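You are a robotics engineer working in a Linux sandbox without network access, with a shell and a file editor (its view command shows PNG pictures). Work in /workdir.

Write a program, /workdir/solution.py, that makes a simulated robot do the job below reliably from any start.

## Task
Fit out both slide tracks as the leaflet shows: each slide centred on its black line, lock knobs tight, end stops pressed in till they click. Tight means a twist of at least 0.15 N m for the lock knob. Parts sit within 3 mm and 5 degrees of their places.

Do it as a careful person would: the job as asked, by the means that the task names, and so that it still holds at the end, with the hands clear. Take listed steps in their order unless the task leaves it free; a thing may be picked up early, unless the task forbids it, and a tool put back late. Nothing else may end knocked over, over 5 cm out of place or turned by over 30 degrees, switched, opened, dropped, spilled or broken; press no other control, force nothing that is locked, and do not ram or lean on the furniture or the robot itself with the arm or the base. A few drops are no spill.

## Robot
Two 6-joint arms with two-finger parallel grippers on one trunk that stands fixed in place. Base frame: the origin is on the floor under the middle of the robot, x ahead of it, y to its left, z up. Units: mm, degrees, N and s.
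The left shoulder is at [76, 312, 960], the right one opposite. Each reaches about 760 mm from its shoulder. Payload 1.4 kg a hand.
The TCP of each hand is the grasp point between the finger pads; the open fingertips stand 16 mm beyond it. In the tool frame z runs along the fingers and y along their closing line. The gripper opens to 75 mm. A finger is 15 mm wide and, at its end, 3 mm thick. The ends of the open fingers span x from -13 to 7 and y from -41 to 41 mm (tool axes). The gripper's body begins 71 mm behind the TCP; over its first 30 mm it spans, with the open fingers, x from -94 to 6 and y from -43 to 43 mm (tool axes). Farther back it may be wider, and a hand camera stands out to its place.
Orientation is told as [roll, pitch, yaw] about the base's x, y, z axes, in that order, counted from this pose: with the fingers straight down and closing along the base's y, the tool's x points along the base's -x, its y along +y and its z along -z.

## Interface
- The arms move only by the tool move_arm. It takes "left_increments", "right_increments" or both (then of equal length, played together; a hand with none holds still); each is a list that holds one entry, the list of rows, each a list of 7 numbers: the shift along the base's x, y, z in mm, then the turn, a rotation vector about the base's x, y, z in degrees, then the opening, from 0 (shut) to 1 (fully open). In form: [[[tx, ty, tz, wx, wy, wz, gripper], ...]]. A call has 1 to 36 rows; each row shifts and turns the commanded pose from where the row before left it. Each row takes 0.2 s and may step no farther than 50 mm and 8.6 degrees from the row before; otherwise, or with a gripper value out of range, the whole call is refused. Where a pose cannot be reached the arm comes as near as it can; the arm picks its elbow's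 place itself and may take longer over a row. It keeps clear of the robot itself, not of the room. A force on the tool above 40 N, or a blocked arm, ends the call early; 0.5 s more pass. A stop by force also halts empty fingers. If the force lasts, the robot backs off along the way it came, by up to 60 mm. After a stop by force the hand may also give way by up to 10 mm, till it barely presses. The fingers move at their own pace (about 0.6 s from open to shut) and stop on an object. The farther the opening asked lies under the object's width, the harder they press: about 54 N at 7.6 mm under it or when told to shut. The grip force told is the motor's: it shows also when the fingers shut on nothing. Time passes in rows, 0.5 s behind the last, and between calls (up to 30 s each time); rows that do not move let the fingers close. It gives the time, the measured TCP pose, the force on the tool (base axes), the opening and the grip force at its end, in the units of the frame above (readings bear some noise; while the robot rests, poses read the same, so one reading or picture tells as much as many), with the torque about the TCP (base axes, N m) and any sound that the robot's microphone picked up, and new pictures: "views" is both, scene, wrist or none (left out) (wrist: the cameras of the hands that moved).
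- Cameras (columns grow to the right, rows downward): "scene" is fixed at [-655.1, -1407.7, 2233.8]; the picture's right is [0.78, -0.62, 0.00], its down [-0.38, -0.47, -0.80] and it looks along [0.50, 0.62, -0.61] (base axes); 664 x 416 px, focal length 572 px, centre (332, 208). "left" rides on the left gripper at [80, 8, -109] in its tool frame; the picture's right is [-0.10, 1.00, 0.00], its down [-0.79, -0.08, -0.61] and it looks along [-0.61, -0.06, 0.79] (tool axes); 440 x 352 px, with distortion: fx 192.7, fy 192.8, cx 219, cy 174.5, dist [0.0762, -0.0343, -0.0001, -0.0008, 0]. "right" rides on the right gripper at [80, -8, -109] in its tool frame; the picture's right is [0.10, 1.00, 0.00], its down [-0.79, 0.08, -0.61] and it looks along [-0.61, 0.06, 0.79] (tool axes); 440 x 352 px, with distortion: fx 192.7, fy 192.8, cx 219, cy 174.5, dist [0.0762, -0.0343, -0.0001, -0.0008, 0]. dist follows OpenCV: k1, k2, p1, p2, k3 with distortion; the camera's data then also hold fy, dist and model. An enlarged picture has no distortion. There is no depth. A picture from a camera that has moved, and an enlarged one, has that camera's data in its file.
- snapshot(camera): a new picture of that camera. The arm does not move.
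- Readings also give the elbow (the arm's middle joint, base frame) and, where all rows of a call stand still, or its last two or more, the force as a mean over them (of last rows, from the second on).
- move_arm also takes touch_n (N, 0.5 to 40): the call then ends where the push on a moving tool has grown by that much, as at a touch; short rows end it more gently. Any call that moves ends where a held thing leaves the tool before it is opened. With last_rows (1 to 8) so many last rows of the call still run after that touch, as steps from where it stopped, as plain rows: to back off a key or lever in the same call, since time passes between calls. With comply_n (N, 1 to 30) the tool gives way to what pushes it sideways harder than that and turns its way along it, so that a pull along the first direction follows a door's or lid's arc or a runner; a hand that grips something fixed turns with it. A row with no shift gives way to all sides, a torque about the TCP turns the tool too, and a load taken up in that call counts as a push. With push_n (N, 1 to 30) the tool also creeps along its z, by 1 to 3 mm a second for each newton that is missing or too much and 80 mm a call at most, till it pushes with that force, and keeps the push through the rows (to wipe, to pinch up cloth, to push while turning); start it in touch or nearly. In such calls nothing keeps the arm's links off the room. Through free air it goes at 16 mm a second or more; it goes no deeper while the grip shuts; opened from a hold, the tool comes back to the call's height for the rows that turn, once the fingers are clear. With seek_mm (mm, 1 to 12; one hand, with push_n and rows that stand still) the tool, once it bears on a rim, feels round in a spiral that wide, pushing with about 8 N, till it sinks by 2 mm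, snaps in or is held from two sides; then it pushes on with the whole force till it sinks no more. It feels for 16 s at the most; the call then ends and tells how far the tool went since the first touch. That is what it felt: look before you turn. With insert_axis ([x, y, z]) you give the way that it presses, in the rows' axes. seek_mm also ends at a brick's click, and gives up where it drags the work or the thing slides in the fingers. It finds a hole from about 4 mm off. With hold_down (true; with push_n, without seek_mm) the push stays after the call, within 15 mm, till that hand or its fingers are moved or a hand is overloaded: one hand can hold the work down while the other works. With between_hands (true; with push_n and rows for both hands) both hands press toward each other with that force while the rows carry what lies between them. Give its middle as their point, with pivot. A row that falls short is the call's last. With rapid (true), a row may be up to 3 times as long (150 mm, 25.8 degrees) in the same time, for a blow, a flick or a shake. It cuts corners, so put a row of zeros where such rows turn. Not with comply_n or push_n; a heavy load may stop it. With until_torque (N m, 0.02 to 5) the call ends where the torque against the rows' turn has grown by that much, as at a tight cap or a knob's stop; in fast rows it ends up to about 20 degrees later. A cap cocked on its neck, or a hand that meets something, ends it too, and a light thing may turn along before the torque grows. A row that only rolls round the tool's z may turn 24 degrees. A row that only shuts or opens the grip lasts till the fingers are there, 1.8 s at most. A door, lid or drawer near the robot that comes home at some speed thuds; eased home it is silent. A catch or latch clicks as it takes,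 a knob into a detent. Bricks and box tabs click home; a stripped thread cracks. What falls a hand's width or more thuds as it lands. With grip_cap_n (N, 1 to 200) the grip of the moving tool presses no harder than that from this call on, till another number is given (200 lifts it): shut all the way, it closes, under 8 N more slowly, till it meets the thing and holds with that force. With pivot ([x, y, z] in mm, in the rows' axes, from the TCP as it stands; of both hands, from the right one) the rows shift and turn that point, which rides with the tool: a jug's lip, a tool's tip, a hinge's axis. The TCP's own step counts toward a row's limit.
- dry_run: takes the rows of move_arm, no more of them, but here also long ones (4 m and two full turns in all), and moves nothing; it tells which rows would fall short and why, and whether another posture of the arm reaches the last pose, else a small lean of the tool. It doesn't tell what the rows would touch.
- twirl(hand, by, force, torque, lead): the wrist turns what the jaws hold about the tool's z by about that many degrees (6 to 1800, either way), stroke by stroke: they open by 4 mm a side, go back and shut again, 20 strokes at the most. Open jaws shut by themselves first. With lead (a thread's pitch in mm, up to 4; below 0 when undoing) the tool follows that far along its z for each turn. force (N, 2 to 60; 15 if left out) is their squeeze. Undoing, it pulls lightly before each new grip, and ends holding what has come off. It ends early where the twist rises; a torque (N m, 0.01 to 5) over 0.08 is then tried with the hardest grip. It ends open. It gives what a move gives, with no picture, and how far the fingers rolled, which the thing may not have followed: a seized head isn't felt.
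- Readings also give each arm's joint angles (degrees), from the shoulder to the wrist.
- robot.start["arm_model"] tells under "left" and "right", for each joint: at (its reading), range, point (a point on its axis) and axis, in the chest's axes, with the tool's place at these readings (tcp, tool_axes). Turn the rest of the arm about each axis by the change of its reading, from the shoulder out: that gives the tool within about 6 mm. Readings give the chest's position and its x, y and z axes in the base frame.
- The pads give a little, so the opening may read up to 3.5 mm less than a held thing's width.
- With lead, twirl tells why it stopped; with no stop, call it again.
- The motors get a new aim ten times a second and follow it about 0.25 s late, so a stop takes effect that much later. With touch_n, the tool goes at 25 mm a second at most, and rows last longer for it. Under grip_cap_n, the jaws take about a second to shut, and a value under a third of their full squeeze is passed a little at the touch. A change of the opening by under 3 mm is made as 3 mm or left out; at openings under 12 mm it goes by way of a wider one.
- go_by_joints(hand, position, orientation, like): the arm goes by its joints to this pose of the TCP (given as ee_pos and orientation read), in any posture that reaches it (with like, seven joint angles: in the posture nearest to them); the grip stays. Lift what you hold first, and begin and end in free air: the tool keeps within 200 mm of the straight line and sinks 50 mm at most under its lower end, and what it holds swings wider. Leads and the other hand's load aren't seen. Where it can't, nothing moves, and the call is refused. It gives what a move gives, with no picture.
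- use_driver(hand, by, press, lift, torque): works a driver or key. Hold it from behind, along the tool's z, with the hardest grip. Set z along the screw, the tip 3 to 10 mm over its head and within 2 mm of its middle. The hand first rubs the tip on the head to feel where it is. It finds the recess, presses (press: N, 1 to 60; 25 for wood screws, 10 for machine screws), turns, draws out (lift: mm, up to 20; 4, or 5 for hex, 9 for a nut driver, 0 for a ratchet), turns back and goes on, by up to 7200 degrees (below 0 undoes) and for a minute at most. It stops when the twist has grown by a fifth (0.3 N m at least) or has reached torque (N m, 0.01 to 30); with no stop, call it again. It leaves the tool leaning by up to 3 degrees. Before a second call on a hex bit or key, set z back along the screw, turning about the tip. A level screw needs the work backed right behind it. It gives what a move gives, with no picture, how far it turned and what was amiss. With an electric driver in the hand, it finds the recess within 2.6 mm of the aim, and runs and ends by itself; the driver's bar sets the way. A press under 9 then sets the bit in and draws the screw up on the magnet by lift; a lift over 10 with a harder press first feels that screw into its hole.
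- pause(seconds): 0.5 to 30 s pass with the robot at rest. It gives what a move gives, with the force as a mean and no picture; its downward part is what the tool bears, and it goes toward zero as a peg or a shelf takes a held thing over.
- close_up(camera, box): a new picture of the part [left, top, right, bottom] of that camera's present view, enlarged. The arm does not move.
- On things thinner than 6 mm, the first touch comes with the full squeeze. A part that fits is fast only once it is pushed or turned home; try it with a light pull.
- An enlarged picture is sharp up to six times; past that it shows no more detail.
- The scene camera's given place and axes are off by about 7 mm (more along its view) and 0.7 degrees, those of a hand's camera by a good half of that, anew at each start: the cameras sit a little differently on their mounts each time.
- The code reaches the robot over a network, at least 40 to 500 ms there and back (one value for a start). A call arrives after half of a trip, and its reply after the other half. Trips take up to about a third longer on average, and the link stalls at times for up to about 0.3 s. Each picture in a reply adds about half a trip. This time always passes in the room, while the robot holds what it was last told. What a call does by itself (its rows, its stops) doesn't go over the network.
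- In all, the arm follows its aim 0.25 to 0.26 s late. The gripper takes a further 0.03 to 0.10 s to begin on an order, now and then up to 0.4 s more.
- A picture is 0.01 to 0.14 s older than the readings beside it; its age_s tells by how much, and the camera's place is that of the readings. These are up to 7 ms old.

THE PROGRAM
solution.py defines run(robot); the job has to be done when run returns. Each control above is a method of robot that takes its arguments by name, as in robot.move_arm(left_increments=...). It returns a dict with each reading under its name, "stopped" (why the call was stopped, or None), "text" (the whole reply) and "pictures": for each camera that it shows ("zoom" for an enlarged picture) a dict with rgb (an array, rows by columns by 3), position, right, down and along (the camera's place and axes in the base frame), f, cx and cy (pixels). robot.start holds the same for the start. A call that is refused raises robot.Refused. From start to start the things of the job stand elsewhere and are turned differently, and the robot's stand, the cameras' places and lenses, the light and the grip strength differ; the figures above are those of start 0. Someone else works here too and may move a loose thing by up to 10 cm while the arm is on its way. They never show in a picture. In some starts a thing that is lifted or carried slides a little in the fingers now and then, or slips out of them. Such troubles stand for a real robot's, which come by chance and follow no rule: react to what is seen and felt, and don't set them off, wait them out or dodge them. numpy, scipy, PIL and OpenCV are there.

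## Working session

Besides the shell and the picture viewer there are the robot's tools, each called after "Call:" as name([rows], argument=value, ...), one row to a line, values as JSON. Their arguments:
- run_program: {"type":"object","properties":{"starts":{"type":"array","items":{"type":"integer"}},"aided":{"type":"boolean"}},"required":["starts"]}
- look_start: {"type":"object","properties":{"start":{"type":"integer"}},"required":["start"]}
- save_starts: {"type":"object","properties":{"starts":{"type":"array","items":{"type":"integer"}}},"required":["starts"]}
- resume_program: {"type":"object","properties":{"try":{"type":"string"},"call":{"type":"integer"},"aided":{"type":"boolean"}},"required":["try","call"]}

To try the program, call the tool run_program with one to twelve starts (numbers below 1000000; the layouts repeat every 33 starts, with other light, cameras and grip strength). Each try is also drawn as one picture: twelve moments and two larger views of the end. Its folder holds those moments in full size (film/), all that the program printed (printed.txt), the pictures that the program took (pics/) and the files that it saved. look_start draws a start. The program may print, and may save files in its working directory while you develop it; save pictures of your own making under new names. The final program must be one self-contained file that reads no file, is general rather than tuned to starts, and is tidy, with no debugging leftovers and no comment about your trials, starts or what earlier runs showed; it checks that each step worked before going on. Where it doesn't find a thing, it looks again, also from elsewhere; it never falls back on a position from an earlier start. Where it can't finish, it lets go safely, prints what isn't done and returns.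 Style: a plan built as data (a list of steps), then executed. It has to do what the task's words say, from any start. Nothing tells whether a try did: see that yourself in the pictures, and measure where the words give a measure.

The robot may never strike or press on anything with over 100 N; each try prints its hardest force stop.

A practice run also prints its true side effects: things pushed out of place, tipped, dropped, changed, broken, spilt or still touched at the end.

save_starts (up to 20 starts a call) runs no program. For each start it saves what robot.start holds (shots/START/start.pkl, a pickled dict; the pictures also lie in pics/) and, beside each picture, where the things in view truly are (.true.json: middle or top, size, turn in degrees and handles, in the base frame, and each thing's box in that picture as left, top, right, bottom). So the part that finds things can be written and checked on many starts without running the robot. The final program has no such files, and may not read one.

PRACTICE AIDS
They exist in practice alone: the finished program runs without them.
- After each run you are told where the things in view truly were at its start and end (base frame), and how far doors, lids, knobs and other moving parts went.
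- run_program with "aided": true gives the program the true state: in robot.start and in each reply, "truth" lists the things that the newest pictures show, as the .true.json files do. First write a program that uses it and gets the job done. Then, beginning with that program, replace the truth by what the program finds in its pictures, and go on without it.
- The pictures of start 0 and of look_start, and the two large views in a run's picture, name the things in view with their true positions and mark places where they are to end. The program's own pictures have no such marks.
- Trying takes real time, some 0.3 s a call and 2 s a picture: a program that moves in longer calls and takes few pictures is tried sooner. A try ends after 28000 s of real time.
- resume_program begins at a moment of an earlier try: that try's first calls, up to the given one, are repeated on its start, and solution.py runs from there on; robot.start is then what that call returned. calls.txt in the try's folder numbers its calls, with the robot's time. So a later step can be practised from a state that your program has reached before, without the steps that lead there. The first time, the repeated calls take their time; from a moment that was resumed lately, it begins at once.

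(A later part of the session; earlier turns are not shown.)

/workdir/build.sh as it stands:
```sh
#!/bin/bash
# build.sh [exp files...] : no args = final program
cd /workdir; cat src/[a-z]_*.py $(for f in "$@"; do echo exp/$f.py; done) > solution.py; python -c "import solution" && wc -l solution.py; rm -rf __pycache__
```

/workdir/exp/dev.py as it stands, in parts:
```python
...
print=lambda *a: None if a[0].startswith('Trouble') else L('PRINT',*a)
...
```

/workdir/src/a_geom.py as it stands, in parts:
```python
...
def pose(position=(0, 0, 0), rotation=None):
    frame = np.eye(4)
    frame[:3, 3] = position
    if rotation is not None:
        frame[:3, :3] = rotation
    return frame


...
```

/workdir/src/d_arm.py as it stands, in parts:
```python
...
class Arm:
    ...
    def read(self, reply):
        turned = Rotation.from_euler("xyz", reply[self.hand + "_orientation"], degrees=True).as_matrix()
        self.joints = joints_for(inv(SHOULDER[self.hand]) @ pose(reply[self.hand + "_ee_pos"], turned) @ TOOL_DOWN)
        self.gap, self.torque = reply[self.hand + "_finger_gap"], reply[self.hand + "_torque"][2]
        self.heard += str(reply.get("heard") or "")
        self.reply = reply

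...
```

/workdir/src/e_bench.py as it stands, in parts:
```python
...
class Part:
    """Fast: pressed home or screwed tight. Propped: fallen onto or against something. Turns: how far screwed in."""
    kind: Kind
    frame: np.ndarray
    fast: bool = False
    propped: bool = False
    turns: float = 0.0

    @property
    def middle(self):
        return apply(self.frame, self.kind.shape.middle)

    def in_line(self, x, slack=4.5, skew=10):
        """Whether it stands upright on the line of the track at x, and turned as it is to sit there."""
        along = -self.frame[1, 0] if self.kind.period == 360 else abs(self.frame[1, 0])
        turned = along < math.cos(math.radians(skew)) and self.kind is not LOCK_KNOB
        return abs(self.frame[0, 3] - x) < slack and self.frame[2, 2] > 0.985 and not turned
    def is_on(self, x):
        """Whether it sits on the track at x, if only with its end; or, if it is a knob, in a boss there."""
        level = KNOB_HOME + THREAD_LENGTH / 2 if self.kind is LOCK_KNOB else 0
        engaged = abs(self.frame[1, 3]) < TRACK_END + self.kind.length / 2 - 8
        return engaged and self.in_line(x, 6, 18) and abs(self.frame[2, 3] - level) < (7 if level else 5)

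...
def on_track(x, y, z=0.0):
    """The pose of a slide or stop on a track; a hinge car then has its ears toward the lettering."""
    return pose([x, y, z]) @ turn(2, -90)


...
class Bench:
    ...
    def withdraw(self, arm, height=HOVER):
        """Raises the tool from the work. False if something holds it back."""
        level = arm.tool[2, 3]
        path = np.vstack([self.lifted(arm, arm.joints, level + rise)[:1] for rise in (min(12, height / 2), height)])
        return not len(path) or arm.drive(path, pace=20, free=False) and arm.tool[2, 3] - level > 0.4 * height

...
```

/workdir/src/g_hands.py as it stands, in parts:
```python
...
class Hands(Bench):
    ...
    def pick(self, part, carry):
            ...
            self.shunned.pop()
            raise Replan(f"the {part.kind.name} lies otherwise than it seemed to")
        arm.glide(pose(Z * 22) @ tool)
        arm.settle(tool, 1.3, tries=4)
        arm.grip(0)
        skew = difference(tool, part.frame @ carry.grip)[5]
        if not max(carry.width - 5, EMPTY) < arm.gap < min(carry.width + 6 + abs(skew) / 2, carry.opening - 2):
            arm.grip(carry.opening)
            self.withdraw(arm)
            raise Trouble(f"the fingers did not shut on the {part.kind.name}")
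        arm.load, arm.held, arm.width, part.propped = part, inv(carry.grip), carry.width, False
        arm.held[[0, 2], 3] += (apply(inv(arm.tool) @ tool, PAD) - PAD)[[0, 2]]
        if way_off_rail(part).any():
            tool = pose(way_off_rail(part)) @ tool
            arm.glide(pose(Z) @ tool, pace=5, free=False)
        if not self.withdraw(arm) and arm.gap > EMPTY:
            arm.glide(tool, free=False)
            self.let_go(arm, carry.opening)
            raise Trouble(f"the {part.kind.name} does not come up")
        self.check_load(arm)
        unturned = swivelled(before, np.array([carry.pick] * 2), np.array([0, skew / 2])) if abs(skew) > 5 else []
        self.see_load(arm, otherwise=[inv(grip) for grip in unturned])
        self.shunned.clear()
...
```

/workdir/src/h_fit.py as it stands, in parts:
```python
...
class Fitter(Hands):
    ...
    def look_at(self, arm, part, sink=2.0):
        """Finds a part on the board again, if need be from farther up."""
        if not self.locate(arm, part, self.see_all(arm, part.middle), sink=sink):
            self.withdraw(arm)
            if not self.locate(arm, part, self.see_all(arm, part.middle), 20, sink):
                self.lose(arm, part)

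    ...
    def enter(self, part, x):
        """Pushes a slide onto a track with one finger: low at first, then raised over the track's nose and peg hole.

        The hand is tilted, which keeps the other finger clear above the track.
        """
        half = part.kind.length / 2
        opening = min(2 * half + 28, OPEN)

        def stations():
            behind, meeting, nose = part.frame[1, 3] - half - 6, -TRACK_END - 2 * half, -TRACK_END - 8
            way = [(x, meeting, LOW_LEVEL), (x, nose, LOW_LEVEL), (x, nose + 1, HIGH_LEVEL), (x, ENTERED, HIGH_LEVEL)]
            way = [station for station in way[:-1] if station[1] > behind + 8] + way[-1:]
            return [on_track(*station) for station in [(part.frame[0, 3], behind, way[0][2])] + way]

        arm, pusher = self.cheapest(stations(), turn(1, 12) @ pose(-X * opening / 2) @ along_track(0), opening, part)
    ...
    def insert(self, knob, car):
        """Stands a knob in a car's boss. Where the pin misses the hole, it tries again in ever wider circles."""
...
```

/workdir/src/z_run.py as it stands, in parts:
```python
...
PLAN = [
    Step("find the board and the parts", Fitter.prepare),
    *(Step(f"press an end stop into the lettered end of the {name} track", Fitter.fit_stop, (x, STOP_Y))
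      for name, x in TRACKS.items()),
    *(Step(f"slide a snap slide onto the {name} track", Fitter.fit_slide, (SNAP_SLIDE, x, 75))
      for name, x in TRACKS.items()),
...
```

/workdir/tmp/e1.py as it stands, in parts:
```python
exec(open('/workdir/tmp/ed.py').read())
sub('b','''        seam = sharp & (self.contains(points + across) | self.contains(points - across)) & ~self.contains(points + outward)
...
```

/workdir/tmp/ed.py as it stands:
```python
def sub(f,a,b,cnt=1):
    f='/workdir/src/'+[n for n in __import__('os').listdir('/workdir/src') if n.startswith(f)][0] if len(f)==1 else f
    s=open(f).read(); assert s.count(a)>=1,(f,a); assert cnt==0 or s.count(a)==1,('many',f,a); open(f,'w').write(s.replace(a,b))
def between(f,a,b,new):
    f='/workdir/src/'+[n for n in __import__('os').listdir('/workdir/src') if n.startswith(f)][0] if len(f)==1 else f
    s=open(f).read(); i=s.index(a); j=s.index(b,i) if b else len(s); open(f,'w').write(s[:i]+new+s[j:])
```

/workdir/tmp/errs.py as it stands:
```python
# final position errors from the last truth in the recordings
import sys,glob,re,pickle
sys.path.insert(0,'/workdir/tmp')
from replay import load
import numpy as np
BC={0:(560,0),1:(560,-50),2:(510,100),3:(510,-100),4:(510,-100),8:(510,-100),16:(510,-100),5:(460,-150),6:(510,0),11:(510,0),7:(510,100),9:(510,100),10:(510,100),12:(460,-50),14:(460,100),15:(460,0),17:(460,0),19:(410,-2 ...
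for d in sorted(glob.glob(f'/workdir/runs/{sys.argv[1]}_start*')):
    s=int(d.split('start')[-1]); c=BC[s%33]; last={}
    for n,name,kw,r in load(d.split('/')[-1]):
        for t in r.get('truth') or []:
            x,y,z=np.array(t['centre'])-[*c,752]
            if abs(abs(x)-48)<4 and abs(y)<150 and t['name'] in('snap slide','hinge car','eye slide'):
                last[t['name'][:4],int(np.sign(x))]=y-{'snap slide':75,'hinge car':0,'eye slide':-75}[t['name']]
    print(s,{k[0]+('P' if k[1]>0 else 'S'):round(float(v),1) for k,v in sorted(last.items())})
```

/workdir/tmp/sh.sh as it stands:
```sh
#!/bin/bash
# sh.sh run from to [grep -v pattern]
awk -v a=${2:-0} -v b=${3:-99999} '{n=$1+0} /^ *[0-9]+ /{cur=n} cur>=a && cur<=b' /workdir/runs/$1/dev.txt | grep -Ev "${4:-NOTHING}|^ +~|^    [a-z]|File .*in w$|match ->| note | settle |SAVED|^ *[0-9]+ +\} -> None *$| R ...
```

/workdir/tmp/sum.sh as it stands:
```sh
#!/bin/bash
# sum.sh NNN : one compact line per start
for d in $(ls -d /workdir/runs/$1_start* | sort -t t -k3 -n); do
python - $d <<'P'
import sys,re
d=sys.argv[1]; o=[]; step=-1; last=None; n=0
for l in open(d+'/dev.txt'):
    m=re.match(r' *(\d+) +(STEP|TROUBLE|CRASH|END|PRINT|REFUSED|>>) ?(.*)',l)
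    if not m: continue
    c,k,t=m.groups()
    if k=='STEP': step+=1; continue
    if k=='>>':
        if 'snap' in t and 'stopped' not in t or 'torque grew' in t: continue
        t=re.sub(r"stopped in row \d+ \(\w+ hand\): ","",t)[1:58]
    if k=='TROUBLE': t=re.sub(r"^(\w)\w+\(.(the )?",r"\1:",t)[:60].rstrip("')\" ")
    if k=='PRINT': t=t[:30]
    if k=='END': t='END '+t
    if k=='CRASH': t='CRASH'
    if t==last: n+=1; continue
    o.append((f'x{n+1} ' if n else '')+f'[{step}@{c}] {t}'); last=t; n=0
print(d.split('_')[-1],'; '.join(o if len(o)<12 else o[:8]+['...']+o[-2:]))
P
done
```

```bash
cd /workdir && python - <<'E'
exec(open('/workdir/tmp/ed.py').read())
sub('e','''    """Fast: pressed home or screwed tight. Propped: fallen onto or against something. Turns: how far screwed in."""''',
'''    """Fast: pressed home or screwed tight. Propped: fallen onto or against something. Turns: how far screwed in.

    Veer: how far beside its middle a finger has to bear to push it straight.
    """''')
sub('e','''    turns: float = 0.0
''','''    turns: float = 0.0
    veer: float = 0.0
''')
sub('h','''        The hand is tilted, which keeps the other finger clear above the track.
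''','''        The hand is tilted, which keeps the other finger clear above the track. If the slide veers and misses the
        nose, the finger bears nearer to that side next time.
''')
sub('h','''            return [on_track(*station) for station in [(part.frame[0, 3], behind, way[0][2])] + way]
''','''            way.insert(0, (part.frame[0, 3], behind, way[0][2]))
            return [pose(X * part.veer) @ on_track(*station) for station in way]
''')
sub('h','''        self.withdraw(arm)
        self.look_at(arm, part)
        return going

    def push(''','''        self.withdraw(arm)
        self.look_at(arm, part)
        if not part.is_on(x):
            part.veer = float(np.clip(part.veer + 0.6 * (part.frame[0, 3] - x), -4, 4))
        return going

    def push(''')
E
cat exp/t1.py; ls runs/043_start108/state_* | tr '\n' ' '; grep -n "STEP" runs/043_start108/dev.txt | sed -n 9p
```

```text
Arm.dip=0.0
def run(robot): go_on(robot,'040_start78',237,[3,4,5])
runs/043_start108/state_0.pkl runs/043_start108/state_111.pkl runs/043_start108/state_1194.pkl runs/043_start108/state_1398.pkl runs/043_start108/state_1433.pkl runs/043_start108/state_1466.pkl runs/043_start108/state_1479.pkl runs/043_start108/state_162.pkl runs/043_start108/state_203.pkl runs/043_start108/state_262.pkl runs/043_start108/state_317.pkl runs/043_start108/state_394.pkl runs/043_start108/state_459.pkl runs/043_start108/state_514.pkl runs/043_start108/state_705.pkl 805: 514  STEP slide the green eye slide onto the starboard track [real 979]
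```

```bash
cd /workdir && printf "\ndef run(robot): go_on(robot,'043_start108',514,[8,9])\n" > exp/t1.py && ./build.sh dev t1
```

```text
2401 solution.py
```

Call:
resume_program(try="043_start108", call=514, aided=true)

```text
start 108: the program ran to its end; ended at 1813 s after 574 calls; force stops 0; side effects: none; picture: runs/044_start108/film.png
truly, at the start (base frame, mm): snap slide middle [314.0, -38.0, 752.0], turned -58.0 degrees; hinge car middle [332.0, 89.0, 762.0], turned -67.0 degrees; eye slide middle [521.0, -228.0, 760.0], turned 54.0 degrees; snap slide middle [460.0, -287.0, 752.0], turned -34.0 degrees; hinge car middle [599.0, -186.0, 762.0], turned -105.0 degrees; eye slide middle [434.0, -201.0, 760.0], turned 131.0 degrees; lock knob middle [537.0, 515.0, 752.0], turned 138.0 degrees; lock knob middle [467.0, 378.0, 752.0], turned 94.0 degrees; end stop middle [328.0, 334.0, 751.0], turned 33.0 degrees; end stop middle [353.0, 489.0, 751.0], turned 158.0 degrees; end stop middle [658.0, 354.0, 751.0], turned 175.0 degrees; end stop middle [447.0, 449.0, 751.0], turned -173.0 degrees
truly, at the end (base frame, mm): snap slide middle [462.0, 175.0, 764.0], turned 90.0 degrees; hinge car middle [462.0, 100.0, 774.0], turned -90.0 degrees; eye slide middle [462.0, 24.0, 772.0], turned 90.0 degrees; snap slide middle [558.0, 174.0, 764.0], turned -90.0 degrees; hinge car middle [558.0, 101.0, 774.0], turned -91.0 degrees; eye slide middle [558.0, 25.0, 772.0], turned -90.0 degrees; lock knob middle [537.0, 515.0, 752.0], turned 138.0 degrees; lock knob middle [558.0, 82.0, 792.0], turned -175.0 degrees; end stop middle [462.0, 228.0, 764.0], turned -89.0 degrees; end stop middle [353.0, 489.0, 751.0], turned 158.0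 degrees; end stop middle [558.0, 228.0, 764.0], turned 90.0 degrees; end stop middle [447.0, 449.0, 751.0], turned -173.0 degrees; slide track leaflet middle [747.0, 100.0, 873.0], turned -90.0 degrees; hood bow middle [490.0, -429.0, 836.0], turned 0.0 degrees; hood bow middle [490.0, -501.0, 836.0], turned 0.0 degrees; thumb nut middle [328.0, -650.0, 750.0], turned -90.0 degrees
```

```bash
cd /workdir && bash tmp/sum.sh 044; grep -E "enter <|twist <|TROUBLE" runs/044_start108/dev.txt | sed -E 's/ +/ /g; s/\[real.*//; s/ <lock knob[^>]*>//' | cut -c1-110 | head -30
```

```text
start108 [1@1088] END [real 2076]
 534 enter <green eye slide [ -48.8 -181.9 -0.2][ 0. 0. 89.9]> -48.00 { 
 622 twist <hinge car [48.8 -0.3 -0.7][ -0. -0. -89.4]> 4 { 
 622 plan_twist -> (left,arr(9, 4, 4)) lean 45
 647 twist <hinge car [48.2 -2.9 -1.4][ -0. -0. -91.]> 4 { 
 647 plan_twist -> (left,arr(9, 4, 4)) lean 45
 703 twist <hinge car [48.9 0. -0.8][ 0. -0. -89.9]> 4 { 
 703 plan_twist -> (left,arr(9, 4, 4)) lean 45
 746 twist <hinge car [48.7 -0.5 -0.7][ -0. -0. -90.8]> 4 { 
 746 plan_twist -> (left,arr(9, 4, 4)) lean 45
 786 twist <hinge car [48.8 0.2 -0.8][ -0. -0. -91.]> 4 { 
 786 plan_twist -> (left,arr(9, 4, 4)) lean 45
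 809 twist <hinge car [48.7 1.7 -0.8][ -0. 0. -91.]> -1 { 
 809 plan_twist -> (left,arr(9, 4, 4)) lean 45
 851 twist <hinge car [49.1 0.4 -1. ][ -0. -0. -89.7]> 4 { 
 851 plan_twist -> (left,arr(9, 4, 4)) lean 45
 876 twist <hinge car [48.6 4.3 -0.6][ -0. 0. -90.3]> -1 { 
 876 plan_twist -> (left,arr(8, 4, 4)) lean 30
 909 twist <hinge car [49. 0.2 -0.9][ 0. -0. -89.7]> 4 { 
 909 plan_twist -> (left,arr(9, 4, 4)) lean 45
 927 twist <hinge car [48. 4.3 -0.1][ 0. -0. -90.7]> -1 { 
 927 plan_twist -> (left,arr(8, 4, 4)) lean 35
 962 twist <hinge car [49. 0.4 -1. ][ 0. -0. -89.6]> 4 { 
 962 plan_twist -> (left,arr(9, 4, 4)) lean 45
 980 twist <hinge car [47.9 3.1 0.3][ 0. 0. -90.8]> -1 { 
 980 plan_twist -> (left,arr(8, 4, 4)) lean 35
1015 twist <hinge car [49.2 -0.6 -1. ][ 0. 0. -89.9]> 4 { 
1015 plan_twist -> (left,arr(9, 4, 4)) lean 45
1030 twist <hinge car [48. 2. 0.1][ 0. -0. -90.9]> -1 { 
1030 plan_twist -> (left,arr(8, 4, 4)) lean 30
1071 twist <hinge car [48.9 -0.4 -1. ][ -0. 0. -89.4]> 4 { 
```

```bash
cd /workdir && awk 'length>120{print FILENAME": "FNR}' src/*.py; ./build.sh dev
```

```text
2399 solution.py
```

Call:
run_program(starts=[113,114,116,117,118,132,133,134,135,136,137,138], aided=true)

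```text
start 113: the program ran to its end; ended at 1874 s after 1070 calls; force stops 0; side effects: none; picture: runs/045_start113/film.png
truly, at the start (base frame, mm): snap slide middle [427.0, -195.0, 752.0], turned 40.0 degrees; hinge car middle [604.0, -240.0, 762.0], turned -172.0 degrees; eye slide middle [410.0, -281.0, 760.0], turned 133.0 degrees; snap slide middle [296.0, -259.0, 752.0], turned 29.0 degrees; hinge car middle [633.0, -325.0, 762.0], turned -48.0 degrees; eye slide middle [505.0, -193.0, 760.0], turned 163.0 degrees; lock knob middle [578.0, 466.0, 752.0], turned -49.0 degrees; lock knob middle [599.0, 391.0, 752.0], turned 132.0 degrees; end stop middle [321.0, 318.0, 751.0], turned 95.0 degrees; end stop middle [353.0, 488.0, 751.0], turned 33.0 degrees; end stop middle [472.0, 361.0, 751.0], turned -90.0 degrees; end stop middle [496.0, 522.0, 751.0], turned -141.0 degrees; hood bow middle [440.0, -429.0, 836.0], turned 0.0 degrees; hood bow middle [440.0, -501.0, 836.0], turned 0.0 degrees; teak pad middle [440.0, -570.0, 750.0], turned -90.0 degrees; thumb nut middle [278.0, -650.0, 750.0], turned -90.0 degrees
truly, at the end (base frame, mm): snap slide middle [509.0, 175.0, 764.0], turned 90.0 degrees; hinge car middle [508.0, 99.0, 774.0], turned -91.0 degrees; eye slide middle [412.0, 25.0, 772.0], turned -90.0 degrees; snap slide middle [412.0, 174.0, 764.0], turned 90.0 degrees; hinge car middle [412.0, 100.0, 774.0], turned -91.0 degrees; eye slide middle [509.0, 26.0, 772.0], turned -90.0 degrees; lock knob middle [412.0, 81.0, 792.0], turned 66.0 degrees; lock knob middle [508.0, 80.0, 792.0], turned -128.0 degrees; end stop middle [412.0, 228.0, 764.0], turned 90.0 degrees; end stop middle [508.0, -28.0, 764.0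], turned -91.0 degrees; end stop middle [508.0, 228.0, 764.0], turned -90.0 degrees; end stop middle [412.0, -28.0, 764.0], turned -90.0 degrees; hood bow middle [440.0, -429.0, 836.0], turned 0.0 degrees; hood bow middle [440.0, -501.0, 836.0], turned 0.0 degrees; thumb nut middle [278.0, -650.0, 750.0], turned -90.0 degrees; teak pad middle [440.0, -570.0, 750.0], turned -90.0 degrees

start 114: the program ran to its end; ended at 1946 s after 1093 calls; force stops 0; side effects: none; picture: runs/045_start114/film.png
truly, at the start (base frame, mm): snap slide middle [431.0, -279.0, 752.0], turned -62.0 degrees; hinge car middle [478.0, -401.0, 762.0], turned -67.0 degrees; eye slide middle [517.0, -271.0, 760.0], turned 171.0 degrees; snap slide middle [598.0, -369.0, 752.0], turned 105.0 degrees; hinge car middle [268.0, -365.0, 762.0], turned -179.0 degrees; eye slide middle [645.0, -235.0, 760.0], turned -160.0 degrees; lock knob middle [591.0, 399.0, 752.0], turned 101.0 degrees; lock knob middle [523.0, 254.0, 752.0], turned 165.0 degrees; end stop middle [307.0, 187.0, 751.0], turned -50.0 degrees; end stop middle [356.0, 310.0, 751.0], turned -67.0 degrees; end stop middle [467.0, 314.0, 751.0], turned 112.0 degrees; end stop middle [444.0, 385.0, 751.0], turned -117.0 degrees; hood bow middle [440.0, -529.0, 836.0], turned 0.0 degrees; hood bow middle [440.0, -601.0, 836.0], turned 0.0 degrees; teak pad middle [440.0, -670.0, 750.0], turned -90.0 degrees; thumb nut middle [278.0, -750.0, 750.0], turned -90.0 degrees
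truly, at the end (base frame, mm): snap slide middle [508.0, 76.0, 764.0], turned 90.0 degrees; hinge car middle [508.0, 0.0, 774.0], turned -91.0 degrees; eye slide middle [412.0, -75.0, 772.0], turned 90.0 degrees; snap slide middle [412.0, 76.0, 764.0], turned -90.0 degrees; hinge car middle [412.0, 1.0, 774.0], turned -91.0 degrees; eye slide middle [509.0, -75.0, 772.0], turned -90.0 degrees; lock knob middle [412.0, -18.0, 792.0], turned 97.0 degrees; lock knob middle [508.0, -19.0, 792.0], turned 118.0 degrees; end stop middle [412.0, 128.0, 764.0], turned -92.0 degrees; end stop middle [508.0, -128.0, 764.0], turned 90.0 degrees; end stop middle [508.0, 128.0, 764.0], turned 90.0 degrees; end stop middle [412.0, -128.0, 764.0], turned -90.0 degrees; hood bow middle [440.0, -529.0, 836.0], turned 0.0 degrees; hood bow middle [440.0, -601.0, 836.0], turned 0.0 degrees; thumb nut middle [278.0, -750.0, 750.0], turned -90.0 degrees; teak pad middle [440.0, -670.0, 750.0], turned -90.0 degrees

start 116: the program ran to its end; ended at 2178 s after 1094 calls; force stops 0; side effects: none; picture: runs/045_start116/film.png
truly, at the start (base frame, mm): snap slide middle [289.0, -139.0, 752.0], turned -109.0 degrees; hinge car middle [435.0, -366.0, 762.0], turned 165.0 degrees; eye slide middle [639.0, -270.0, 760.0], turned 173.0 degrees; snap slide middle [278.0, -262.0, 752.0], turned -11.0 degrees; hinge car middle [481.0, -444.0, 762.0], turned 43.0 degrees; eye slide middle [578.0, -357.0, 760.0], turned -162.0 degrees; lock knob middle [503.0, 421.0, 752.0], turned -3.0 degrees; lock knob middle [602.0, 268.0, 752.0], turned 145.0 degrees; end stop middle [402.0, 284.0, 751.0], turned 179.0 degrees; end stop middle [269.0, 312.0, 751.0], turned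 172.0 degrees; end stop middle [468.0, 256.0, 751.0], turned 34.0 degrees; end stop middle [338.0, 266.0, 751.0], turned 13.0 degrees; slide track leaflet middle [684.0, -9.0, 873.0], turned -89.0 degrees
truly, at the end (base frame, mm): snap slide middle [509.0, 75.0, 764.0], turned 90.0 degrees; hinge car middle [508.0, -1.0, 774.0], turned -91.0 degrees; eye slide middle [412.0, -75.0, 772.0], turned -90.0 degrees; snap slide middle [412.0, 75.0, 764.0], turned 90.0 degrees; hinge car middle [412.0, 2.0, 774.0], turned -91.0 degrees; eye slide middle [508.0, -75.0, 772.0], turned -90.0 degrees; lock knob middle [412.0, -17.0, 792.0], turned 142.0 degrees; lock knob middle [508.0, -20.0, 792.0], turned 81.0 degrees; end stop middle [508.0, -128.0, 764.0], turned -92.0 degrees; end stop middle [412.0, -128.0, 764.0], turned 90.0 degrees; end stop middle [508.0, 128.0, 764.0], turned 90.0 degrees; end stop middle [412.0, 128.0, 764.0], turned -90.0 degrees; hood bow middle [440.0, -529.0, 836.0], turned 0.0 degrees; hood bow middle [440.0, -601.0, 836.0], turned 0.0 degrees; thumb nut middle [278.0, -750.0, 750.0], turned -90.0 degrees; teak pad middle [440.0, -670.0, 750.0], turned -90.0 degrees

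start 117: the program ran to its end; ended at 2354 s after 1178 calls; force stops 0; side effects: none; picture: runs/045_start117/film.png
truly, at the start (base frame, mm): snap slide middle [369.0, -361.0, 752.0], turned 17.0 degrees; hinge car middle [335.0, -213.0, 762.0], turned -102.0 degrees; eye slide middle [606.0, -524.0, 760.0], turned -114.0 degrees; snap slide middle [434.0, -378.0, 752.0], turned 161.0 degrees; hinge car middle [596.0, -441.0, 762.0], turned 7.0 degrees; eye slide middle [492.0, -397.0, 760.0], turned -111.0 degrees; lock knob middle [477.0, 316.0, 752.0], turned -147.0 degrees; lock knob middle [640.0, 196.0, 752.0], turned 23.0 degrees; end stop middle [376.0, 87.0, 751.0], turned -106.0 degrees; end stop middle [391.0, 280.0, 751.0], turned -50.0 degrees; end stop middle [415.0, 186.0, 751.0], turned -114.0 degrees; end stop middle [517.0, 245.0, 751.0], turned 155.0 degrees; hood bow middle [490.0, -629.0, 836.0], turned 0.0 degrees; hood bow middle [490.0, -701.0, 836.0], turned 0.0 degrees; thumb nut middle [328.0, -850.0, 750.0], turned -90.0 degrees; teak pad middle [490.0, -770.0, 750.0], turned -90.0 degrees
truly, at the end (base frame, mm): snap slide middle [462.0, -25.0, 764.0], turned -90.0 degrees; hinge car middle [462.0, -99.0, 774.0], turned -91.0 degrees; eye slide middle [462.0, -175.0, 772.0], turned -90.0 degrees; snap slide middle [558.0, -26.0, 764.0], turned 90.0 degrees; hinge car middle [558.0, -101.0, 774.0], turned -91.0 degrees; eye slide middle [558.0, -174.0, 772.0], turned 90.0 degrees; lock knob middle [462.0, -118.0, 792.0], turned 81.0 degrees; lock knob middle [558.0, -120.0, 792.0], turned 142.0 degrees; end stop middle [558.0, 28.0, 764.0], turned -90.0 degrees; end stop middle [462.0, -228.0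, 764.0], turned -91.0 degrees; end stop middle [462.0, 28.0, 764.0], turned -92.0 degrees; end stop middle [558.0, -228.0, 764.0], turned -91.0 degrees; hood bow middle [490.0, -629.0, 836.0], turned 0.0 degrees; hood bow middle [490.0, -701.0, 836.0], turned 0.0 degrees

start 118: the program ran to its end; ended at 1850 s after 1002 calls; force stops 0; side effects: none; picture: runs/045_start118/film.png
truly, at the start (base frame, mm): snap slide middle [212.0, -576.0, 752.0], turned -127.0 degrees; hinge car middle [213.0, -335.0, 762.0], turned -80.0 degrees; eye slide middle [407.0, -501.0, 760.0], turned 159.0 degrees; snap slide middle [375.0, -660.0, 752.0], turned -33.0 degrees; hinge car middle [478.0, -612.0, 762.0], turned 77.0 degrees; eye slide middle [284.0, -502.0, 760.0], turned -137.0 degrees; lock knob middle [515.0, 202.0, 752.0], turned 42.0 degrees; lock knob middle [663.0, 29.0, 752.0], turned 65.0 degrees; end stop middle [272.0, 160.0, 751.0], turned -173.0 degrees; end stop middle [324.0, 146.0, 751.0], turned 164.0 degrees; end stop middle [382.0, 113.0, 751.0], turned -120.0 degrees; end stop middle [266.0, 99.0, 751.0], turned -62.0 degrees; slide track leaflet middle [631.0, -243.0, 873.0], turned -95.0 degrees; hood bow middle [390.0, -729.0, 836.0], turned 0.0 degrees
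truly, at the end (base frame, mm): snap slide middle [362.0, -124.0, 764.0], turned 90.0 degrees; hinge car middle [362.0, -200.0, 774.0], turned -91.0 degrees; eye slide middle [362.0, -276.0, 772.0], turned 90.0 degrees; snap slide middle [459.0, -125.0, 764.0], turned 90.0 degrees; hinge car middle [458.0, -200.0, 774.0], turned -91.0 degrees; eye slide middle [458.0, -275.0, 772.0], turned 90.0 degrees; lock knob middle [362.0, -219.0, 792.0], turned 97.0 degrees; lock knob middle [458.0, -219.0, 792.0], turned -68.0 degrees; end stop middle [362.0, -328.0, 764.0], turned 90.0 degrees; end stop middle [458.0, -328.0, 764.0], turned 90.0 degrees; end stop middle [458.0, -72.0, 764.0], turned -89.0 degrees; end stop middle [362.0, -72.0, 764.0], turned 88.0 degrees; hood bow middle [390.0, -729.0, 836.0], turned 0.0 degrees; hood bow middle [390.0, -801.0, 836.0], turned 0.0 degrees

start 132: the program ran to its end; ended at 2494 s after 1440 calls; force stops 0; side effects: none; picture: runs/045_start132/film.png
truly, at the start (base frame, mm): snap slide middle [428.0, -296.0, 752.0], turned 170.0 degrees; hinge car middle [418.0, -440.0, 762.0], turned -78.0 degrees; eye slide middle [617.0, -336.0, 760.0], turned 50.0 degrees; snap slide middle [369.0, -208.0, 752.0], turned -52.0 degrees; hinge car middle [564.0, -432.0, 762.0], turned -169.0 degrees; eye slide middle [739.0, -353.0, 760.0], turned -36.0 degrees; lock knob middle [695.0, 384.0, 752.0], turned 18.0 degrees; lock knob middle [672.0, 268.0, 752.0], turned 6.0 degrees; end stop middle [414.0, 244.0, 751.0], turned -54.0 degrees; end stop middle [421.0, 312.0, 751.0], turned 43.0 degrees; end stop middle [516.0, 280.0, 751.0], turned 160.0 degrees; end stop middle [460.0, 400.0, 751.0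], turned -109.0 degrees; hood bow middle [540.0, -529.0, 836.0], turned 0.0 degrees; hood bow middle [540.0, -601.0, 836.0], turned 0.0 degrees; thumb nut middle [378.0, -750.0, 750.0], turned -90.0 degrees; teak pad middle [540.0, -670.0, 750.0], turned -90.0 degrees
truly, at the end (base frame, mm): snap slide middle [608.0, 74.0, 764.0], turned 89.0 degrees; hinge car middle [512.0, 0.0, 774.0], turned -91.0 degrees; eye slide middle [513.0, -74.0, 772.0], turned 90.0 degrees; snap slide middle [513.0, 76.0, 764.0], turned 90.0 degrees; hinge car middle [608.0, 0.0, 774.0], turned -91.0 degrees; eye slide middle [609.0, -76.0, 772.0], turned -90.0 degrees; lock knob middle [512.0, -19.0, 792.0], turned 51.0 degrees; lock knob middle [608.0, -19.0, 792.0], turned -173.0 degrees; end stop middle [512.0, 128.0, 764.0], turned -91.0 degrees; end stop middle [608.0, -128.0, 764.0], turned -90.0 degrees; end stop middle [608.0, 128.0, 764.0], turned 90.0 degrees; end stop middle [512.0, -128.0, 764.0], turned -91.0 degrees; hood bow middle [540.0, -529.0, 836.0], turned 0.0 degrees; hood bow middle [540.0, -601.0, 836.0], turned 0.0 degrees; thumb nut middle [378.0, -750.0, 750.0], turned -90.0 degrees

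start 133: the program ran to its end; ended at 2007 s after 1137 calls; force stops 0; side effects: none; picture: runs/045_start133/film.png
truly, at the start (base frame, mm): snap slide middle [353.0, -298.0, 752.0], turned -95.0 degrees; hinge car middle [391.0, -221.0, 762.0], turned 42.0 degrees; eye slide middle [528.0, -456.0, 760.0], turned -33.0 degrees; snap slide middle [414.0, -460.0, 752.0], turned -140.0 degrees; hinge car middle [405.0, -379.0, 762.0], turned 22.0 degrees; eye slide middle [636.0, -348.0, 760.0], turned -76.0 degrees; lock knob middle [637.0, 364.0, 752.0], turned 74.0 degrees; lock knob middle [693.0, 260.0, 752.0], turned 75.0 degrees; end stop middle [422.0, 96.0, 751.0], turned 139.0 degrees; end stop middle [490.0, 256.0, 751.0], turned -148.0 degrees; end stop middle [548.0, 230.0, 751.0], turned 146.0 degrees; end stop middle [558.0, 335.0, 751.0], turned -123.0 degrees; hood bow middle [540.0, -579.0, 836.0], turned 0.0 degrees; hood bow middle [540.0, -651.0, 836.0], turned 0.0 degrees; thumb nut middle [378.0, -800.0, 750.0], turned -90.0 degrees; teak pad middle [540.0, -720.0, 750.0], turned -90.0 degrees
truly, at the end (base frame, mm): snap slide middle [608.0, 26.0, 764.0], turned -90.0 degrees; hinge car middle [608.0, -51.0, 774.0], turned -91.0 degrees; eye slide middle [512.0, -125.0, 772.0], turned 90.0 degrees; snap slide middle [512.0, 25.0, 764.0], turned 90.0 degrees; hinge car middle [512.0, -50.0, 774.0], turned -91.0 degrees; eye slide middle [608.0, -125.0, 772.0], turned -89.0 degrees; lock knob middle [512.0, -69.0, 792.0], turned 64.0 degrees; lock knob middle [608.0, -70.0, 792.0], turned 112.0 degrees; end stop middle [512.0, 78.0, 764.0], turned 90.0 degrees; end stop middle [608.0, -178.0, 764.0],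 turned -89.0 degrees; end stop middle [608.0, 78.0, 764.0], turned 89.0 degrees; end stop middle [512.0, -178.0, 764.0], turned -89.0 degrees; hood bow middle [540.0, -579.0, 836.0], turned 0.0 degrees; hood bow middle [540.0, -651.0, 836.0], turned 0.0 degrees

start 134: the program ran to its end; ended at 2043 s after 1195 calls; force stops 0; side effects: none; picture: runs/045_start134/film.png
truly, at the start (base frame, mm): snap slide middle [295.0, -349.0, 752.0], turned -1.0 degrees; hinge car middle [500.0, -208.0, 762.0], turned 19.0 degrees; eye slide middle [604.0, -188.0, 760.0], turned 155.0 degrees; snap slide middle [331.0, -90.0, 752.0], turned 22.0 degrees; hinge car middle [388.0, -203.0, 762.0], turned -4.0 degrees; eye slide middle [592.0, -305.0, 760.0], turned 133.0 degrees; lock knob middle [522.0, 537.0, 752.0], turned 65.0 degrees; lock knob middle [647.0, 374.0, 753.0], turned -172.0 degrees; end stop middle [378.0, 417.0, 751.0], turned 49.0 degrees; end stop middle [324.0, 488.0, 751.0], turned 128.0 degrees; end stop middle [437.0, 416.0, 751.0], turned 166.0 degrees; end stop middle [398.0, 485.0, 751.0], turned -101.0 degrees; hood bow middle [490.0, -429.0, 836.0], turned 0.0 degrees
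truly, at the end (base frame, mm): snap slide middle [462.0, 175.0, 764.0], turned 90.0 degrees; hinge car middle [558.0, 99.0, 774.0], turned -91.0 degrees; eye slide middle [462.0, 26.0, 772.0], turned -90.0 degrees; snap slide middle [558.0, 175.0, 764.0], turned -90.0 degrees; hinge car middle [462.0, 99.0, 774.0], turned -91.0 degrees; eye slide middle [558.0, 25.0, 772.0], turned -90.0 degrees; lock knob middle [462.0, 80.0, 792.0], turned 48.0 degrees; lock knob middle [558.0, 80.0, 792.0], turned -174.0 degrees; end stop middle [462.0, 228.0, 764.0], turned 90.0 degrees; end stop middle [462.0, -28.0, 764.0], turned 90.0 degrees; end stop middle [558.0, 228.0, 764.0], turned 90.0 degrees; end stop middle [558.0, -28.0, 764.0], turned -91.0 degrees; hood bow middle [490.0, -429.0, 836.0], turned 0.0 degrees; hood bow middle [490.0, -501.0, 836.0], turned 0.0 degrees; thumb nut middle [328.0, -650.0, 750.0], turned -90.0 degrees; teak pad middle [490.0, -570.0, 750.0], turned -90.0 degrees

start 135: the program ran to its end; ended at 1994 s after 1120 calls; force stops 0; side effects: none; picture: runs/045_start135/film.png
truly, at the start (base frame, mm): snap slide middle [379.0, -406.0, 752.0], turned 75.0 degrees; hinge car middle [345.0, -252.0, 762.0], turned 153.0 degrees; eye slide middle [473.0, -395.0, 760.0], turned -71.0 degrees; snap slide middle [465.0, -515.0, 752.0], turned -83.0 degrees; hinge car middle [573.0, -366.0, 762.0], turned 33.0 degrees; eye slide middle [570.0, -463.0, 760.0], turned -6.0 degrees; lock knob middle [658.0, 296.0, 752.0], turned -10.0 degrees; lock knob middle [519.0, 142.0, 752.0], turned 117.0 degrees; end stop middle [370.0, 99.0, 751.0], turned -113.0 degrees; end stop middle [325.0, 255.0, 751.0], turned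 -124.0 degrees; end stop middle [340.0, 152.0, 751.0], turned -18.0 degrees; end stop middle [414.0, 201.0, 751.0], turned -90.0 degrees; slide track leaflet middle [724.0, -85.0, 873.0], turned -89.0 degrees
truly, at the end (base frame, mm): hinge car middle [462.0, -99.0, 774.0], turned -91.0 degrees; eye slide middle [462.0, -175.0, 772.0], turned 90.0 degrees; snap slide middle [463.0, -25.0, 764.0], turned 90.0 degrees; hinge car middle [558.0, -100.0, 774.0], turned -91.0 degrees; eye slide middle [558.0, -174.0, 772.0], turned 90.0 degrees; lock knob middle [462.0, -118.0, 792.0], turned 51.0 degrees; lock knob middle [558.0, -119.0, 792.0], turned 95.0 degrees; end stop middle [558.0, 28.0, 764.0], turned -91.0 degrees; end stop middle [462.0, -228.0, 764.0], turned -90.0 degrees; end stop middle [462.0, 28.0, 764.0], turned 89.0 degrees; end stop middle [558.0, -228.0, 764.0], turned -92.0 degrees; hood bow middle [490.0, -629.0, 836.0], turned 0.0 degrees; hood bow middle [490.0, -701.0, 836.0], turned 0.0 degrees

start 136: the program ran to its end; ended at 2444 s after 1430 calls; force stops 0; side effects: none; picture: runs/045_start136/film.png
truly, at the start (base frame, mm): snap slide middle [323.0, -35.0, 752.0], turned -44.0 degrees; hinge car middle [339.0, -272.0, 762.0], turned -174.0 degrees; eye slide middle [606.0, -450.0, 760.0], turned 168.0 degrees; snap slide middle [348.0, -336.0, 752.0], turned 28.0 degrees; hinge car middle [618.0, -546.0, 762.0], turned -138.0 degrees; eye slide middle [723.0, -411.0, 760.0], turned 26.0 degrees; lock knob middle [466.0, 205.0, 752.0], turned -147.0 degrees; lock knob middle [619.0, 100.0, 750.0], turned -101.0 degrees; end stop middle [353.0, 142.0, 751.0], turned -90.0 degrees; end stop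 middle [368.0, 326.0, 751.0], turned -170.0 degrees; end stop middle [525.0, 225.0, 751.0], turned -111.0 degrees; end stop middle [500.0, 321.0, 751.0], turned -123.0 degrees
truly, at the end (base frame, mm): snap slide middle [462.0, -26.0, 764.0], turned 90.0 degrees; hinge car middle [558.0, -101.0, 774.0], turned -91.0 degrees; eye slide middle [462.0, -176.0, 772.0], turned 91.0 degrees; snap slide middle [558.0, -25.0, 764.0], turned 90.0 degrees; hinge car middle [462.0, -100.0, 774.0], turned -91.0 degrees; eye slide middle [558.0, -175.0, 772.0], turned -90.0 degrees; lock knob middle [462.0, -119.0, 792.0], turned 142.0 degrees; lock knob middle [558.0, -120.0, 792.0], turned -38.0 degrees; end stop middle [462.0, 28.0, 764.0], turned 90.0 degrees; end stop middle [462.0, -228.0, 764.0], turned -90.0 degrees; end stop middle [558.0, 28.0, 764.0], turned -91.0 degrees; end stop middle [558.0, -228.0, 764.0], turned 91.0 degrees; hood bow middle [490.0, -629.0, 836.0], turned 0.0 degrees; hood bow middle [490.0, -701.0, 836.0], turned 0.0 degrees

start 137: the program ran to its end; ended at 1901 s after 1089 calls; force stops 0; side effects: none; picture: runs/045_start137/film.png
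truly, at the start (base frame, mm): snap slide middle [274.0, -419.0, 752.0], turned 10.0 degrees; hinge car middle [288.0, -253.0, 762.0], turned 15.0 degrees; eye slide middle [366.0, -555.0, 760.0], turned 136.0 degrees; snap slide middle [549.0, -429.0, 752.0], turned -42.0 degrees; hinge car middle [318.0, -496.0, 762.0], turned 175.0 degrees; eye slide middle [615.0, -459.0, 760.0], turned -112.0 degrees; lock knob middle [567.0, 198.0, 752.0], turned -43.0 degrees; lock knob middle [490.0, 131.0, 752.0], turned 55.0 degrees; end stop middle [300.0, 137.0, 751.0], turned -62.0 degrees; end stop middle [286.0, 215.0, 751.0], turned -33.0 degrees; end stop middle [400.0, 120.0, 751.0], turned 145.0 degrees; end stop middle [394.0, 209.0, 751.0], turned 141.0 degrees; slide track leaflet middle [672.0, -147.0, 873.0], turned -92.0 degrees; hood bow middle [440.0, -679.0, 836.0], turned 0.0 degrees
truly, at the end (base frame, mm): hinge car middle [508.0, -151.0, 774.0], turned -91.0 degrees; eye slide middle [411.0, -225.0, 772.0], turned -90.0 degrees; hinge car middle [412.0, -149.0, 774.0], turned -91.0 degrees; eye slide middle [509.0, -225.0, 772.0], turned -90.0 degrees; lock knob middle [412.0, -168.0, 792.0], turned 173.0 degrees; lock knob middle [508.0, -170.0, 792.0], turned 142.0 degrees; end stop middle [412.0, -22.0, 764.0], turned -91.0 degrees; end stop middle [412.0, -278.0, 764.0], turned -92.0 degrees; end stop middle [508.0, -22.0, 764.0], turned -91.0 degrees; end stop middle [508.0, -278.0, 764.0], turned 90.0 degrees; hood bow middle [440.0, -679.0, 836.0], turned 0.0 degrees; hood bow middle [440.0, -751.0, 836.0], turned 0.0 degrees

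start 138: the program ran to its end; ended at 2249 s after 1137 calls; force stops 0; side effects: none; picture: runs/045_start138/film.png
truly, at the start (base frame, mm): snap slide middle [341.0, 129.0, 752.0], turned -117.0 degrees; hinge car middle [340.0, -347.0, 762.0], turned -172.0 degrees; eye slide middle [677.0, -222.0, 760.0], turned 33.0 degrees; snap slide middle [634.0, -408.0, 752.0], turned 134.0 degrees; hinge car middle [352.0, -226.0, 762.0], turned 40.0 degrees; eye slide middle [575.0, -314.0, 760.0], turned -162.0 degrees; lock knob middle [624.0, 377.0, 752.0], turned -15.0 degrees; lock knob middle [582.0, 269.0, 752.0], turned 116.0 degrees; end stop middle [375.0, 318.0, 751.0], turned -46.0 degrees; end stop middle [328.0, 406.0, 751.0], turned 114.0 degrees; end stop middle [505.0, 314.0, 751.0], turned -111.0 degrees; end stop middle [442.0, 371.0, 751.0], turned 12.0 degrees; hood bow middle [490.0, -529.0, 836.0], turned 0.0 degrees; hood bow middle [490.0, -601.0, 836.0], turned 0.0 degrees; teak pad middle [490.0, -670.0, 750.0], turned -90.0 degrees; thumb nut middle [328.0, -750.0, 750.0], turned -90.0 degrees
truly, at the end (base frame, mm): snap slide middle [463.0, 76.0, 764.0], turned 90.0 degrees; hinge car middle [462.0, 0.0, 774.0], turned -91.0 degrees; eye slide middle [462.0, -75.0, 772.0], turned 90.0 degrees; snap slide middle [558.0, 75.0, 764.0], turned -89.0 degrees; hinge car middle [558.0, 1.0, 774.0], turned -91.0 degrees; eye slide middle [559.0, -74.0, 772.0], turned -90.0 degrees; lock knob middle [462.0, -19.0, 792.0], turned -5.0 degrees; lock knob middle [558.0, -18.0, 792.0], turned 126.0 degrees; end stop middle [462.0, 128.0, 764.0], turned -90.0 degrees; end stop middle [462.0, -128.0, 764.0], turned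 -90.0 degrees; end stop middle [558.0, 128.0, 764.0], turned -90.0 degrees; end stop middle [558.0, -128.0, 764.0], turned 90.0 degrees; hood bow middle [490.0, -529.0, 836.0], turned 0.0 degrees; hood bow middle [490.0, -601.0, 836.0], turned 0.0 degrees; thumb nut middle [328.0, -750.0, 750.0], turned -90.0 degrees; teak pad middle [490.0, -670.0, 750.0], turned -90.0 degrees
```

```bash
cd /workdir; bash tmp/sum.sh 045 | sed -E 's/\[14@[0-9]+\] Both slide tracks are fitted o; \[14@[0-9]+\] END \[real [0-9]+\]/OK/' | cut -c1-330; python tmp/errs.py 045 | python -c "
import sys,re
for l in sys.stdin:
    v=[abs(float(x)) for x in re.findall(r': (-?[0-9.]+)',l)]; print(l.split()[0],len(v),max(v),end=' | ')"
```

```text
start113 [10@949] 'stopped': 'the held thing left the tool; the commanded p; OK
start114 [10@855] 'right hand out of reach, approached as far as the arm ca; x2 [12@1045] R:end stop was not where it had been; OK
start116 [10@948] 'stopped': 'the held thing left the tool; the commanded p; [10@982] 'right hand out of reach, approached as far as the arm ca; [12@1034] T:end stop has slid in the fingers; OK
start117 [10@832] T:lock knob's pin does not find the boss; [10@995] 'stopped': 'the held thing left the tool; the commanded p; x2 OK
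start118 OK
start132 [2@176] R:end stop is not in its hole; [8@571] T:green eye slide is caught on its way; [10@1094] T:lock knob's pin does not find the boss; [11@1385] 'stopped': 'the arm was blocked (hand on something outsid; OK
start133 [11@1064] 'stopped': 'the arm was blocked (hand on something outsid; OK
start134 [6@360] 'stopped': 'the held thing left the tool; the commanded p; [6@364] T:hinge car does not come up; [6@369] R:hinge car lies otherwise than it seemed to; OK
start135 OK
start136 [1@153] 'stopped': 'the arm was blocked (hand on something outsid; [2@180] R:end stop's peg has not found its hole; [2@191] T:end stop has slid in the fingers; [3@313] R:snap slide was not where it had been; x2 [6@551] T:hinge car is caught on its way; [9@840] T:lock knob has slid in the fingers; [9@859] R:lock knob was
start137 [5@301] R:hinge car was not where it had been; OK
start138 [4@230] R:snap slide does not stand in line with its track; [5@289] 'stopped': 'the held thing left the tool; the commanded p; [5@295] R:hinge car was not where it had been; x2 [8@513] T:green eye slide is caught on its way; OK
113 6 1.0 | 114 6 1.0 | 116 6 2.0 | 117 6 1.0 | 118 6 1.0 | 132 6 1.0 | 133 6 1.0 | 134 6 1.0 | 135 6 1.0 | 136 6 1.0 | 137 6 1.0 | 138 6 1.0 | 
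```

```bash
cd /workdir && python - <<'E'
import glob,re,collections
stat=collections.defaultdict(lambda:[0,0]); ev=[]
for d in sorted(glob.glob('runs/0[34][0358]_start*')):
    if d[5:8] not in('038','040','043','045'): continue
    key=None
    for l in open(d+'/dev.txt'):
        m=re.search(r'^ *(\d+) +PLAN <([a-z ]+) \[.*> (\w+) w ([\d.]+) o (\d+) lean (\d+) > (\d+)',l)
        if m: key=(m.group(2).replace('red ','').replace('green ',''),m.group(4)); info=(m.group(1),m.group(3)[0],'o'+m.group(5),m.group(6),m.group(7)); gap=None; continue
        m=re.search(r'grip 0 -> True gap ([\d.]+) force ([\d.]+)',l)
        if m and key and gap is None and float(m.group(1))>2: gap=(m.group(1),m.group(2)); stat[key][0]+=1
        if re.search(r' (twist|press|push|enter) .*\{',l): key=None
        if 'held thing left' in l and key: stat[key][1]+=1; ev.append((d[5:],l.split()[0],*key,*info,gap)); key=None
for k,v in sorted(stat.items()): print(k,v,end='; ')
print()
for e in ev: print(*e)
E
W=150 bash tmp/sh.sh 045_start114 853 857 "note|match|settle" | head
```

```text
('end stop', '24') [221, 0]; ('end stop', '34') [6, 0]; ('eye slide', '10') [3, 0]; ('eye slide', '28') [5, 0]; ('eye slide', '32') [13, 0]; ('eye slide', '34') [80, 0]; ('hinge car', '23.8') [3, 0]; ('hinge car', '34.0') [88, 7]; ('hinge car', '62.0') [13, 0]; ('lock knob', '12.0') [2, 0]; ('lock knob', '25.6') [141, 0]; ('lock knob', '42.0') [28, 0]; ('snap slide', '32') [16, 0]; ('snap slide', '34') [77, 0]; 
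038_start78 409 hinge car 34.0 400 r o48 23 23 ('33.8', '58.0')
040_start100 291 hinge car 34.0 284 r o48 0 0 ('33.8', '54.7')
043_start107 521 hinge car 34.0 514 r o48 0 0 ('33.9', '50.2')
043_start112 284 hinge car 34.0 277 r o48 0 0 ('33.8', '60.3')
043_start112 403 hinge car 34.0 395 r o48 0 0 ('33.8', '60.7')
045_start134 360 hinge car 34.0 352 r o48 22 23 ('33.6', '56.4')
045_start138 289 hinge car 34.0 282 r o48 8 8 ('33.8', '51.1')
 853 dr r dp[-0.1 0.1 0] at[-49.5 -23.6 65.4] F[-4.0, -2.5, 0.2] gap24.9
 854 grip 0 200 -> True gap 24.9 force 54.7 at[-49.5 -23.6 65.4]
 854 } -> True 
 855 >> {'right hand out of reach, approached as far as the arm can': "row 1 (row 1: the arm can't take that pose from this posture; short
 856 grip 40 200 -> False gap 39.9 force 0.0 at[-50.4 -22.4 65.9]
 857 dr r dp[0.5 0.5 -1.3] at[-49.8 -21.9 94.5] F[1.7, 0.8, -1.6] gap39.9
```

```bash
cd /workdir && for x in "043_start112 281 286" "045_start138 286 291" "045_start134 357 362" "043_start107 518 523"; do set -- $x; echo "== $1"; W=170 bash tmp/sh.sh $1 $2 $3 "note|match|settle|survey|identify|lose|recover" | sed -E 's/ F\[[^]]*\]//' | head -8; done
```

```text
== 043_start112
 281 dr r dp[-0.3 -0.5 -0.6] at[-127.4 -269.8 29.1] gap48.3
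 282 dr r dp[-0.8 0.3 -1.2] at[-127.9 -269 6.5] gap48.3
 283 grip 0 -> True gap 33.8 force 60.3 at[-127.8 -269.6 6.4]
 284 >> {'stopped': 'stopped in row 7 (right hand): the held thing left the tool; the commanded pose is now the measured one'}
 285 drive -> False r dp[-0.4 0.6 -0.2] at[-128.2 -269 51.2] gap0.0
== 045_start138
 286 dr r dp[0.1 0 -0.4] at[-161.8 -228.1 30.3] gap48.2
 287 dr r dp[-0.2 0.5 -1.1] at[-162.1 -227.6 7.6] gap48.2
 288 grip 0 -> True gap 33.8 force 51.1 at[-162.1 -228 7.6]
 289 >> {'stopped': 'stopped in row 7 (right hand): the held thing left the tool; the commanded pose is now the measured one'}
 290 drive -> False r dp[-0.1 -0.2 -0.3] at[-162.2 -228.2 52.3] gap0.0
== 045_start134
 357 dr r dp[1.4 0 0.4] at[-123.3 -302 29.9] gap47.6
 358 dr r dp[0.5 -0.5 -0.6] at[-124.1 -302.5 7] gap47.6
 359 grip 0 -> True gap 33.6 force 56.4 at[-124.6 -302.3 6.5]
 360 >> {'stopped': 'stopped in row 7 (right hand): the held thing left the tool; the commanded pose is now the measured one'}
 361 drive -> False r dp[0.3 -1.6 -2.4] at[-124.3 -303.8 49.1] gap18.4
 362 dr r dp[1.6 0 37.4] at[-123 -302.1 44.9] gap18.4
== 043_start107
 518 dr r dp[0.2 0.1 -1] at[-153.1 -466.2 30.6] gap47.8
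 519 dr r dp[-0.2 1.2 -0.3] at[-153.5 -465.1 9.3] gap47.8
 520 grip 0 -> True gap 33.9 force 50.2 at[-153 -465.6 8.8]
 521 >> {'stopped': 'stopped in row 8 (right hand): the held thing left the tool; the commanded pose is now the measured one'}
 522 drive -> False r dp[3.5 -1.1 2] at[-149.5 -466.7 55.8] gap0.0
```

```bash
cd /workdir && ./build.sh && cp solution.py old/solution_046.py && grep -nE "truth|open\(|pickle|import os|DEBUG|start [0-9]" solution.py; python -m pyflakes solution.py 2>/dev/null | head; md5sum solution.py
```

```text
2264 solution.py
5c72a9705651b23daffcb475f2d6de33  solution.py
```

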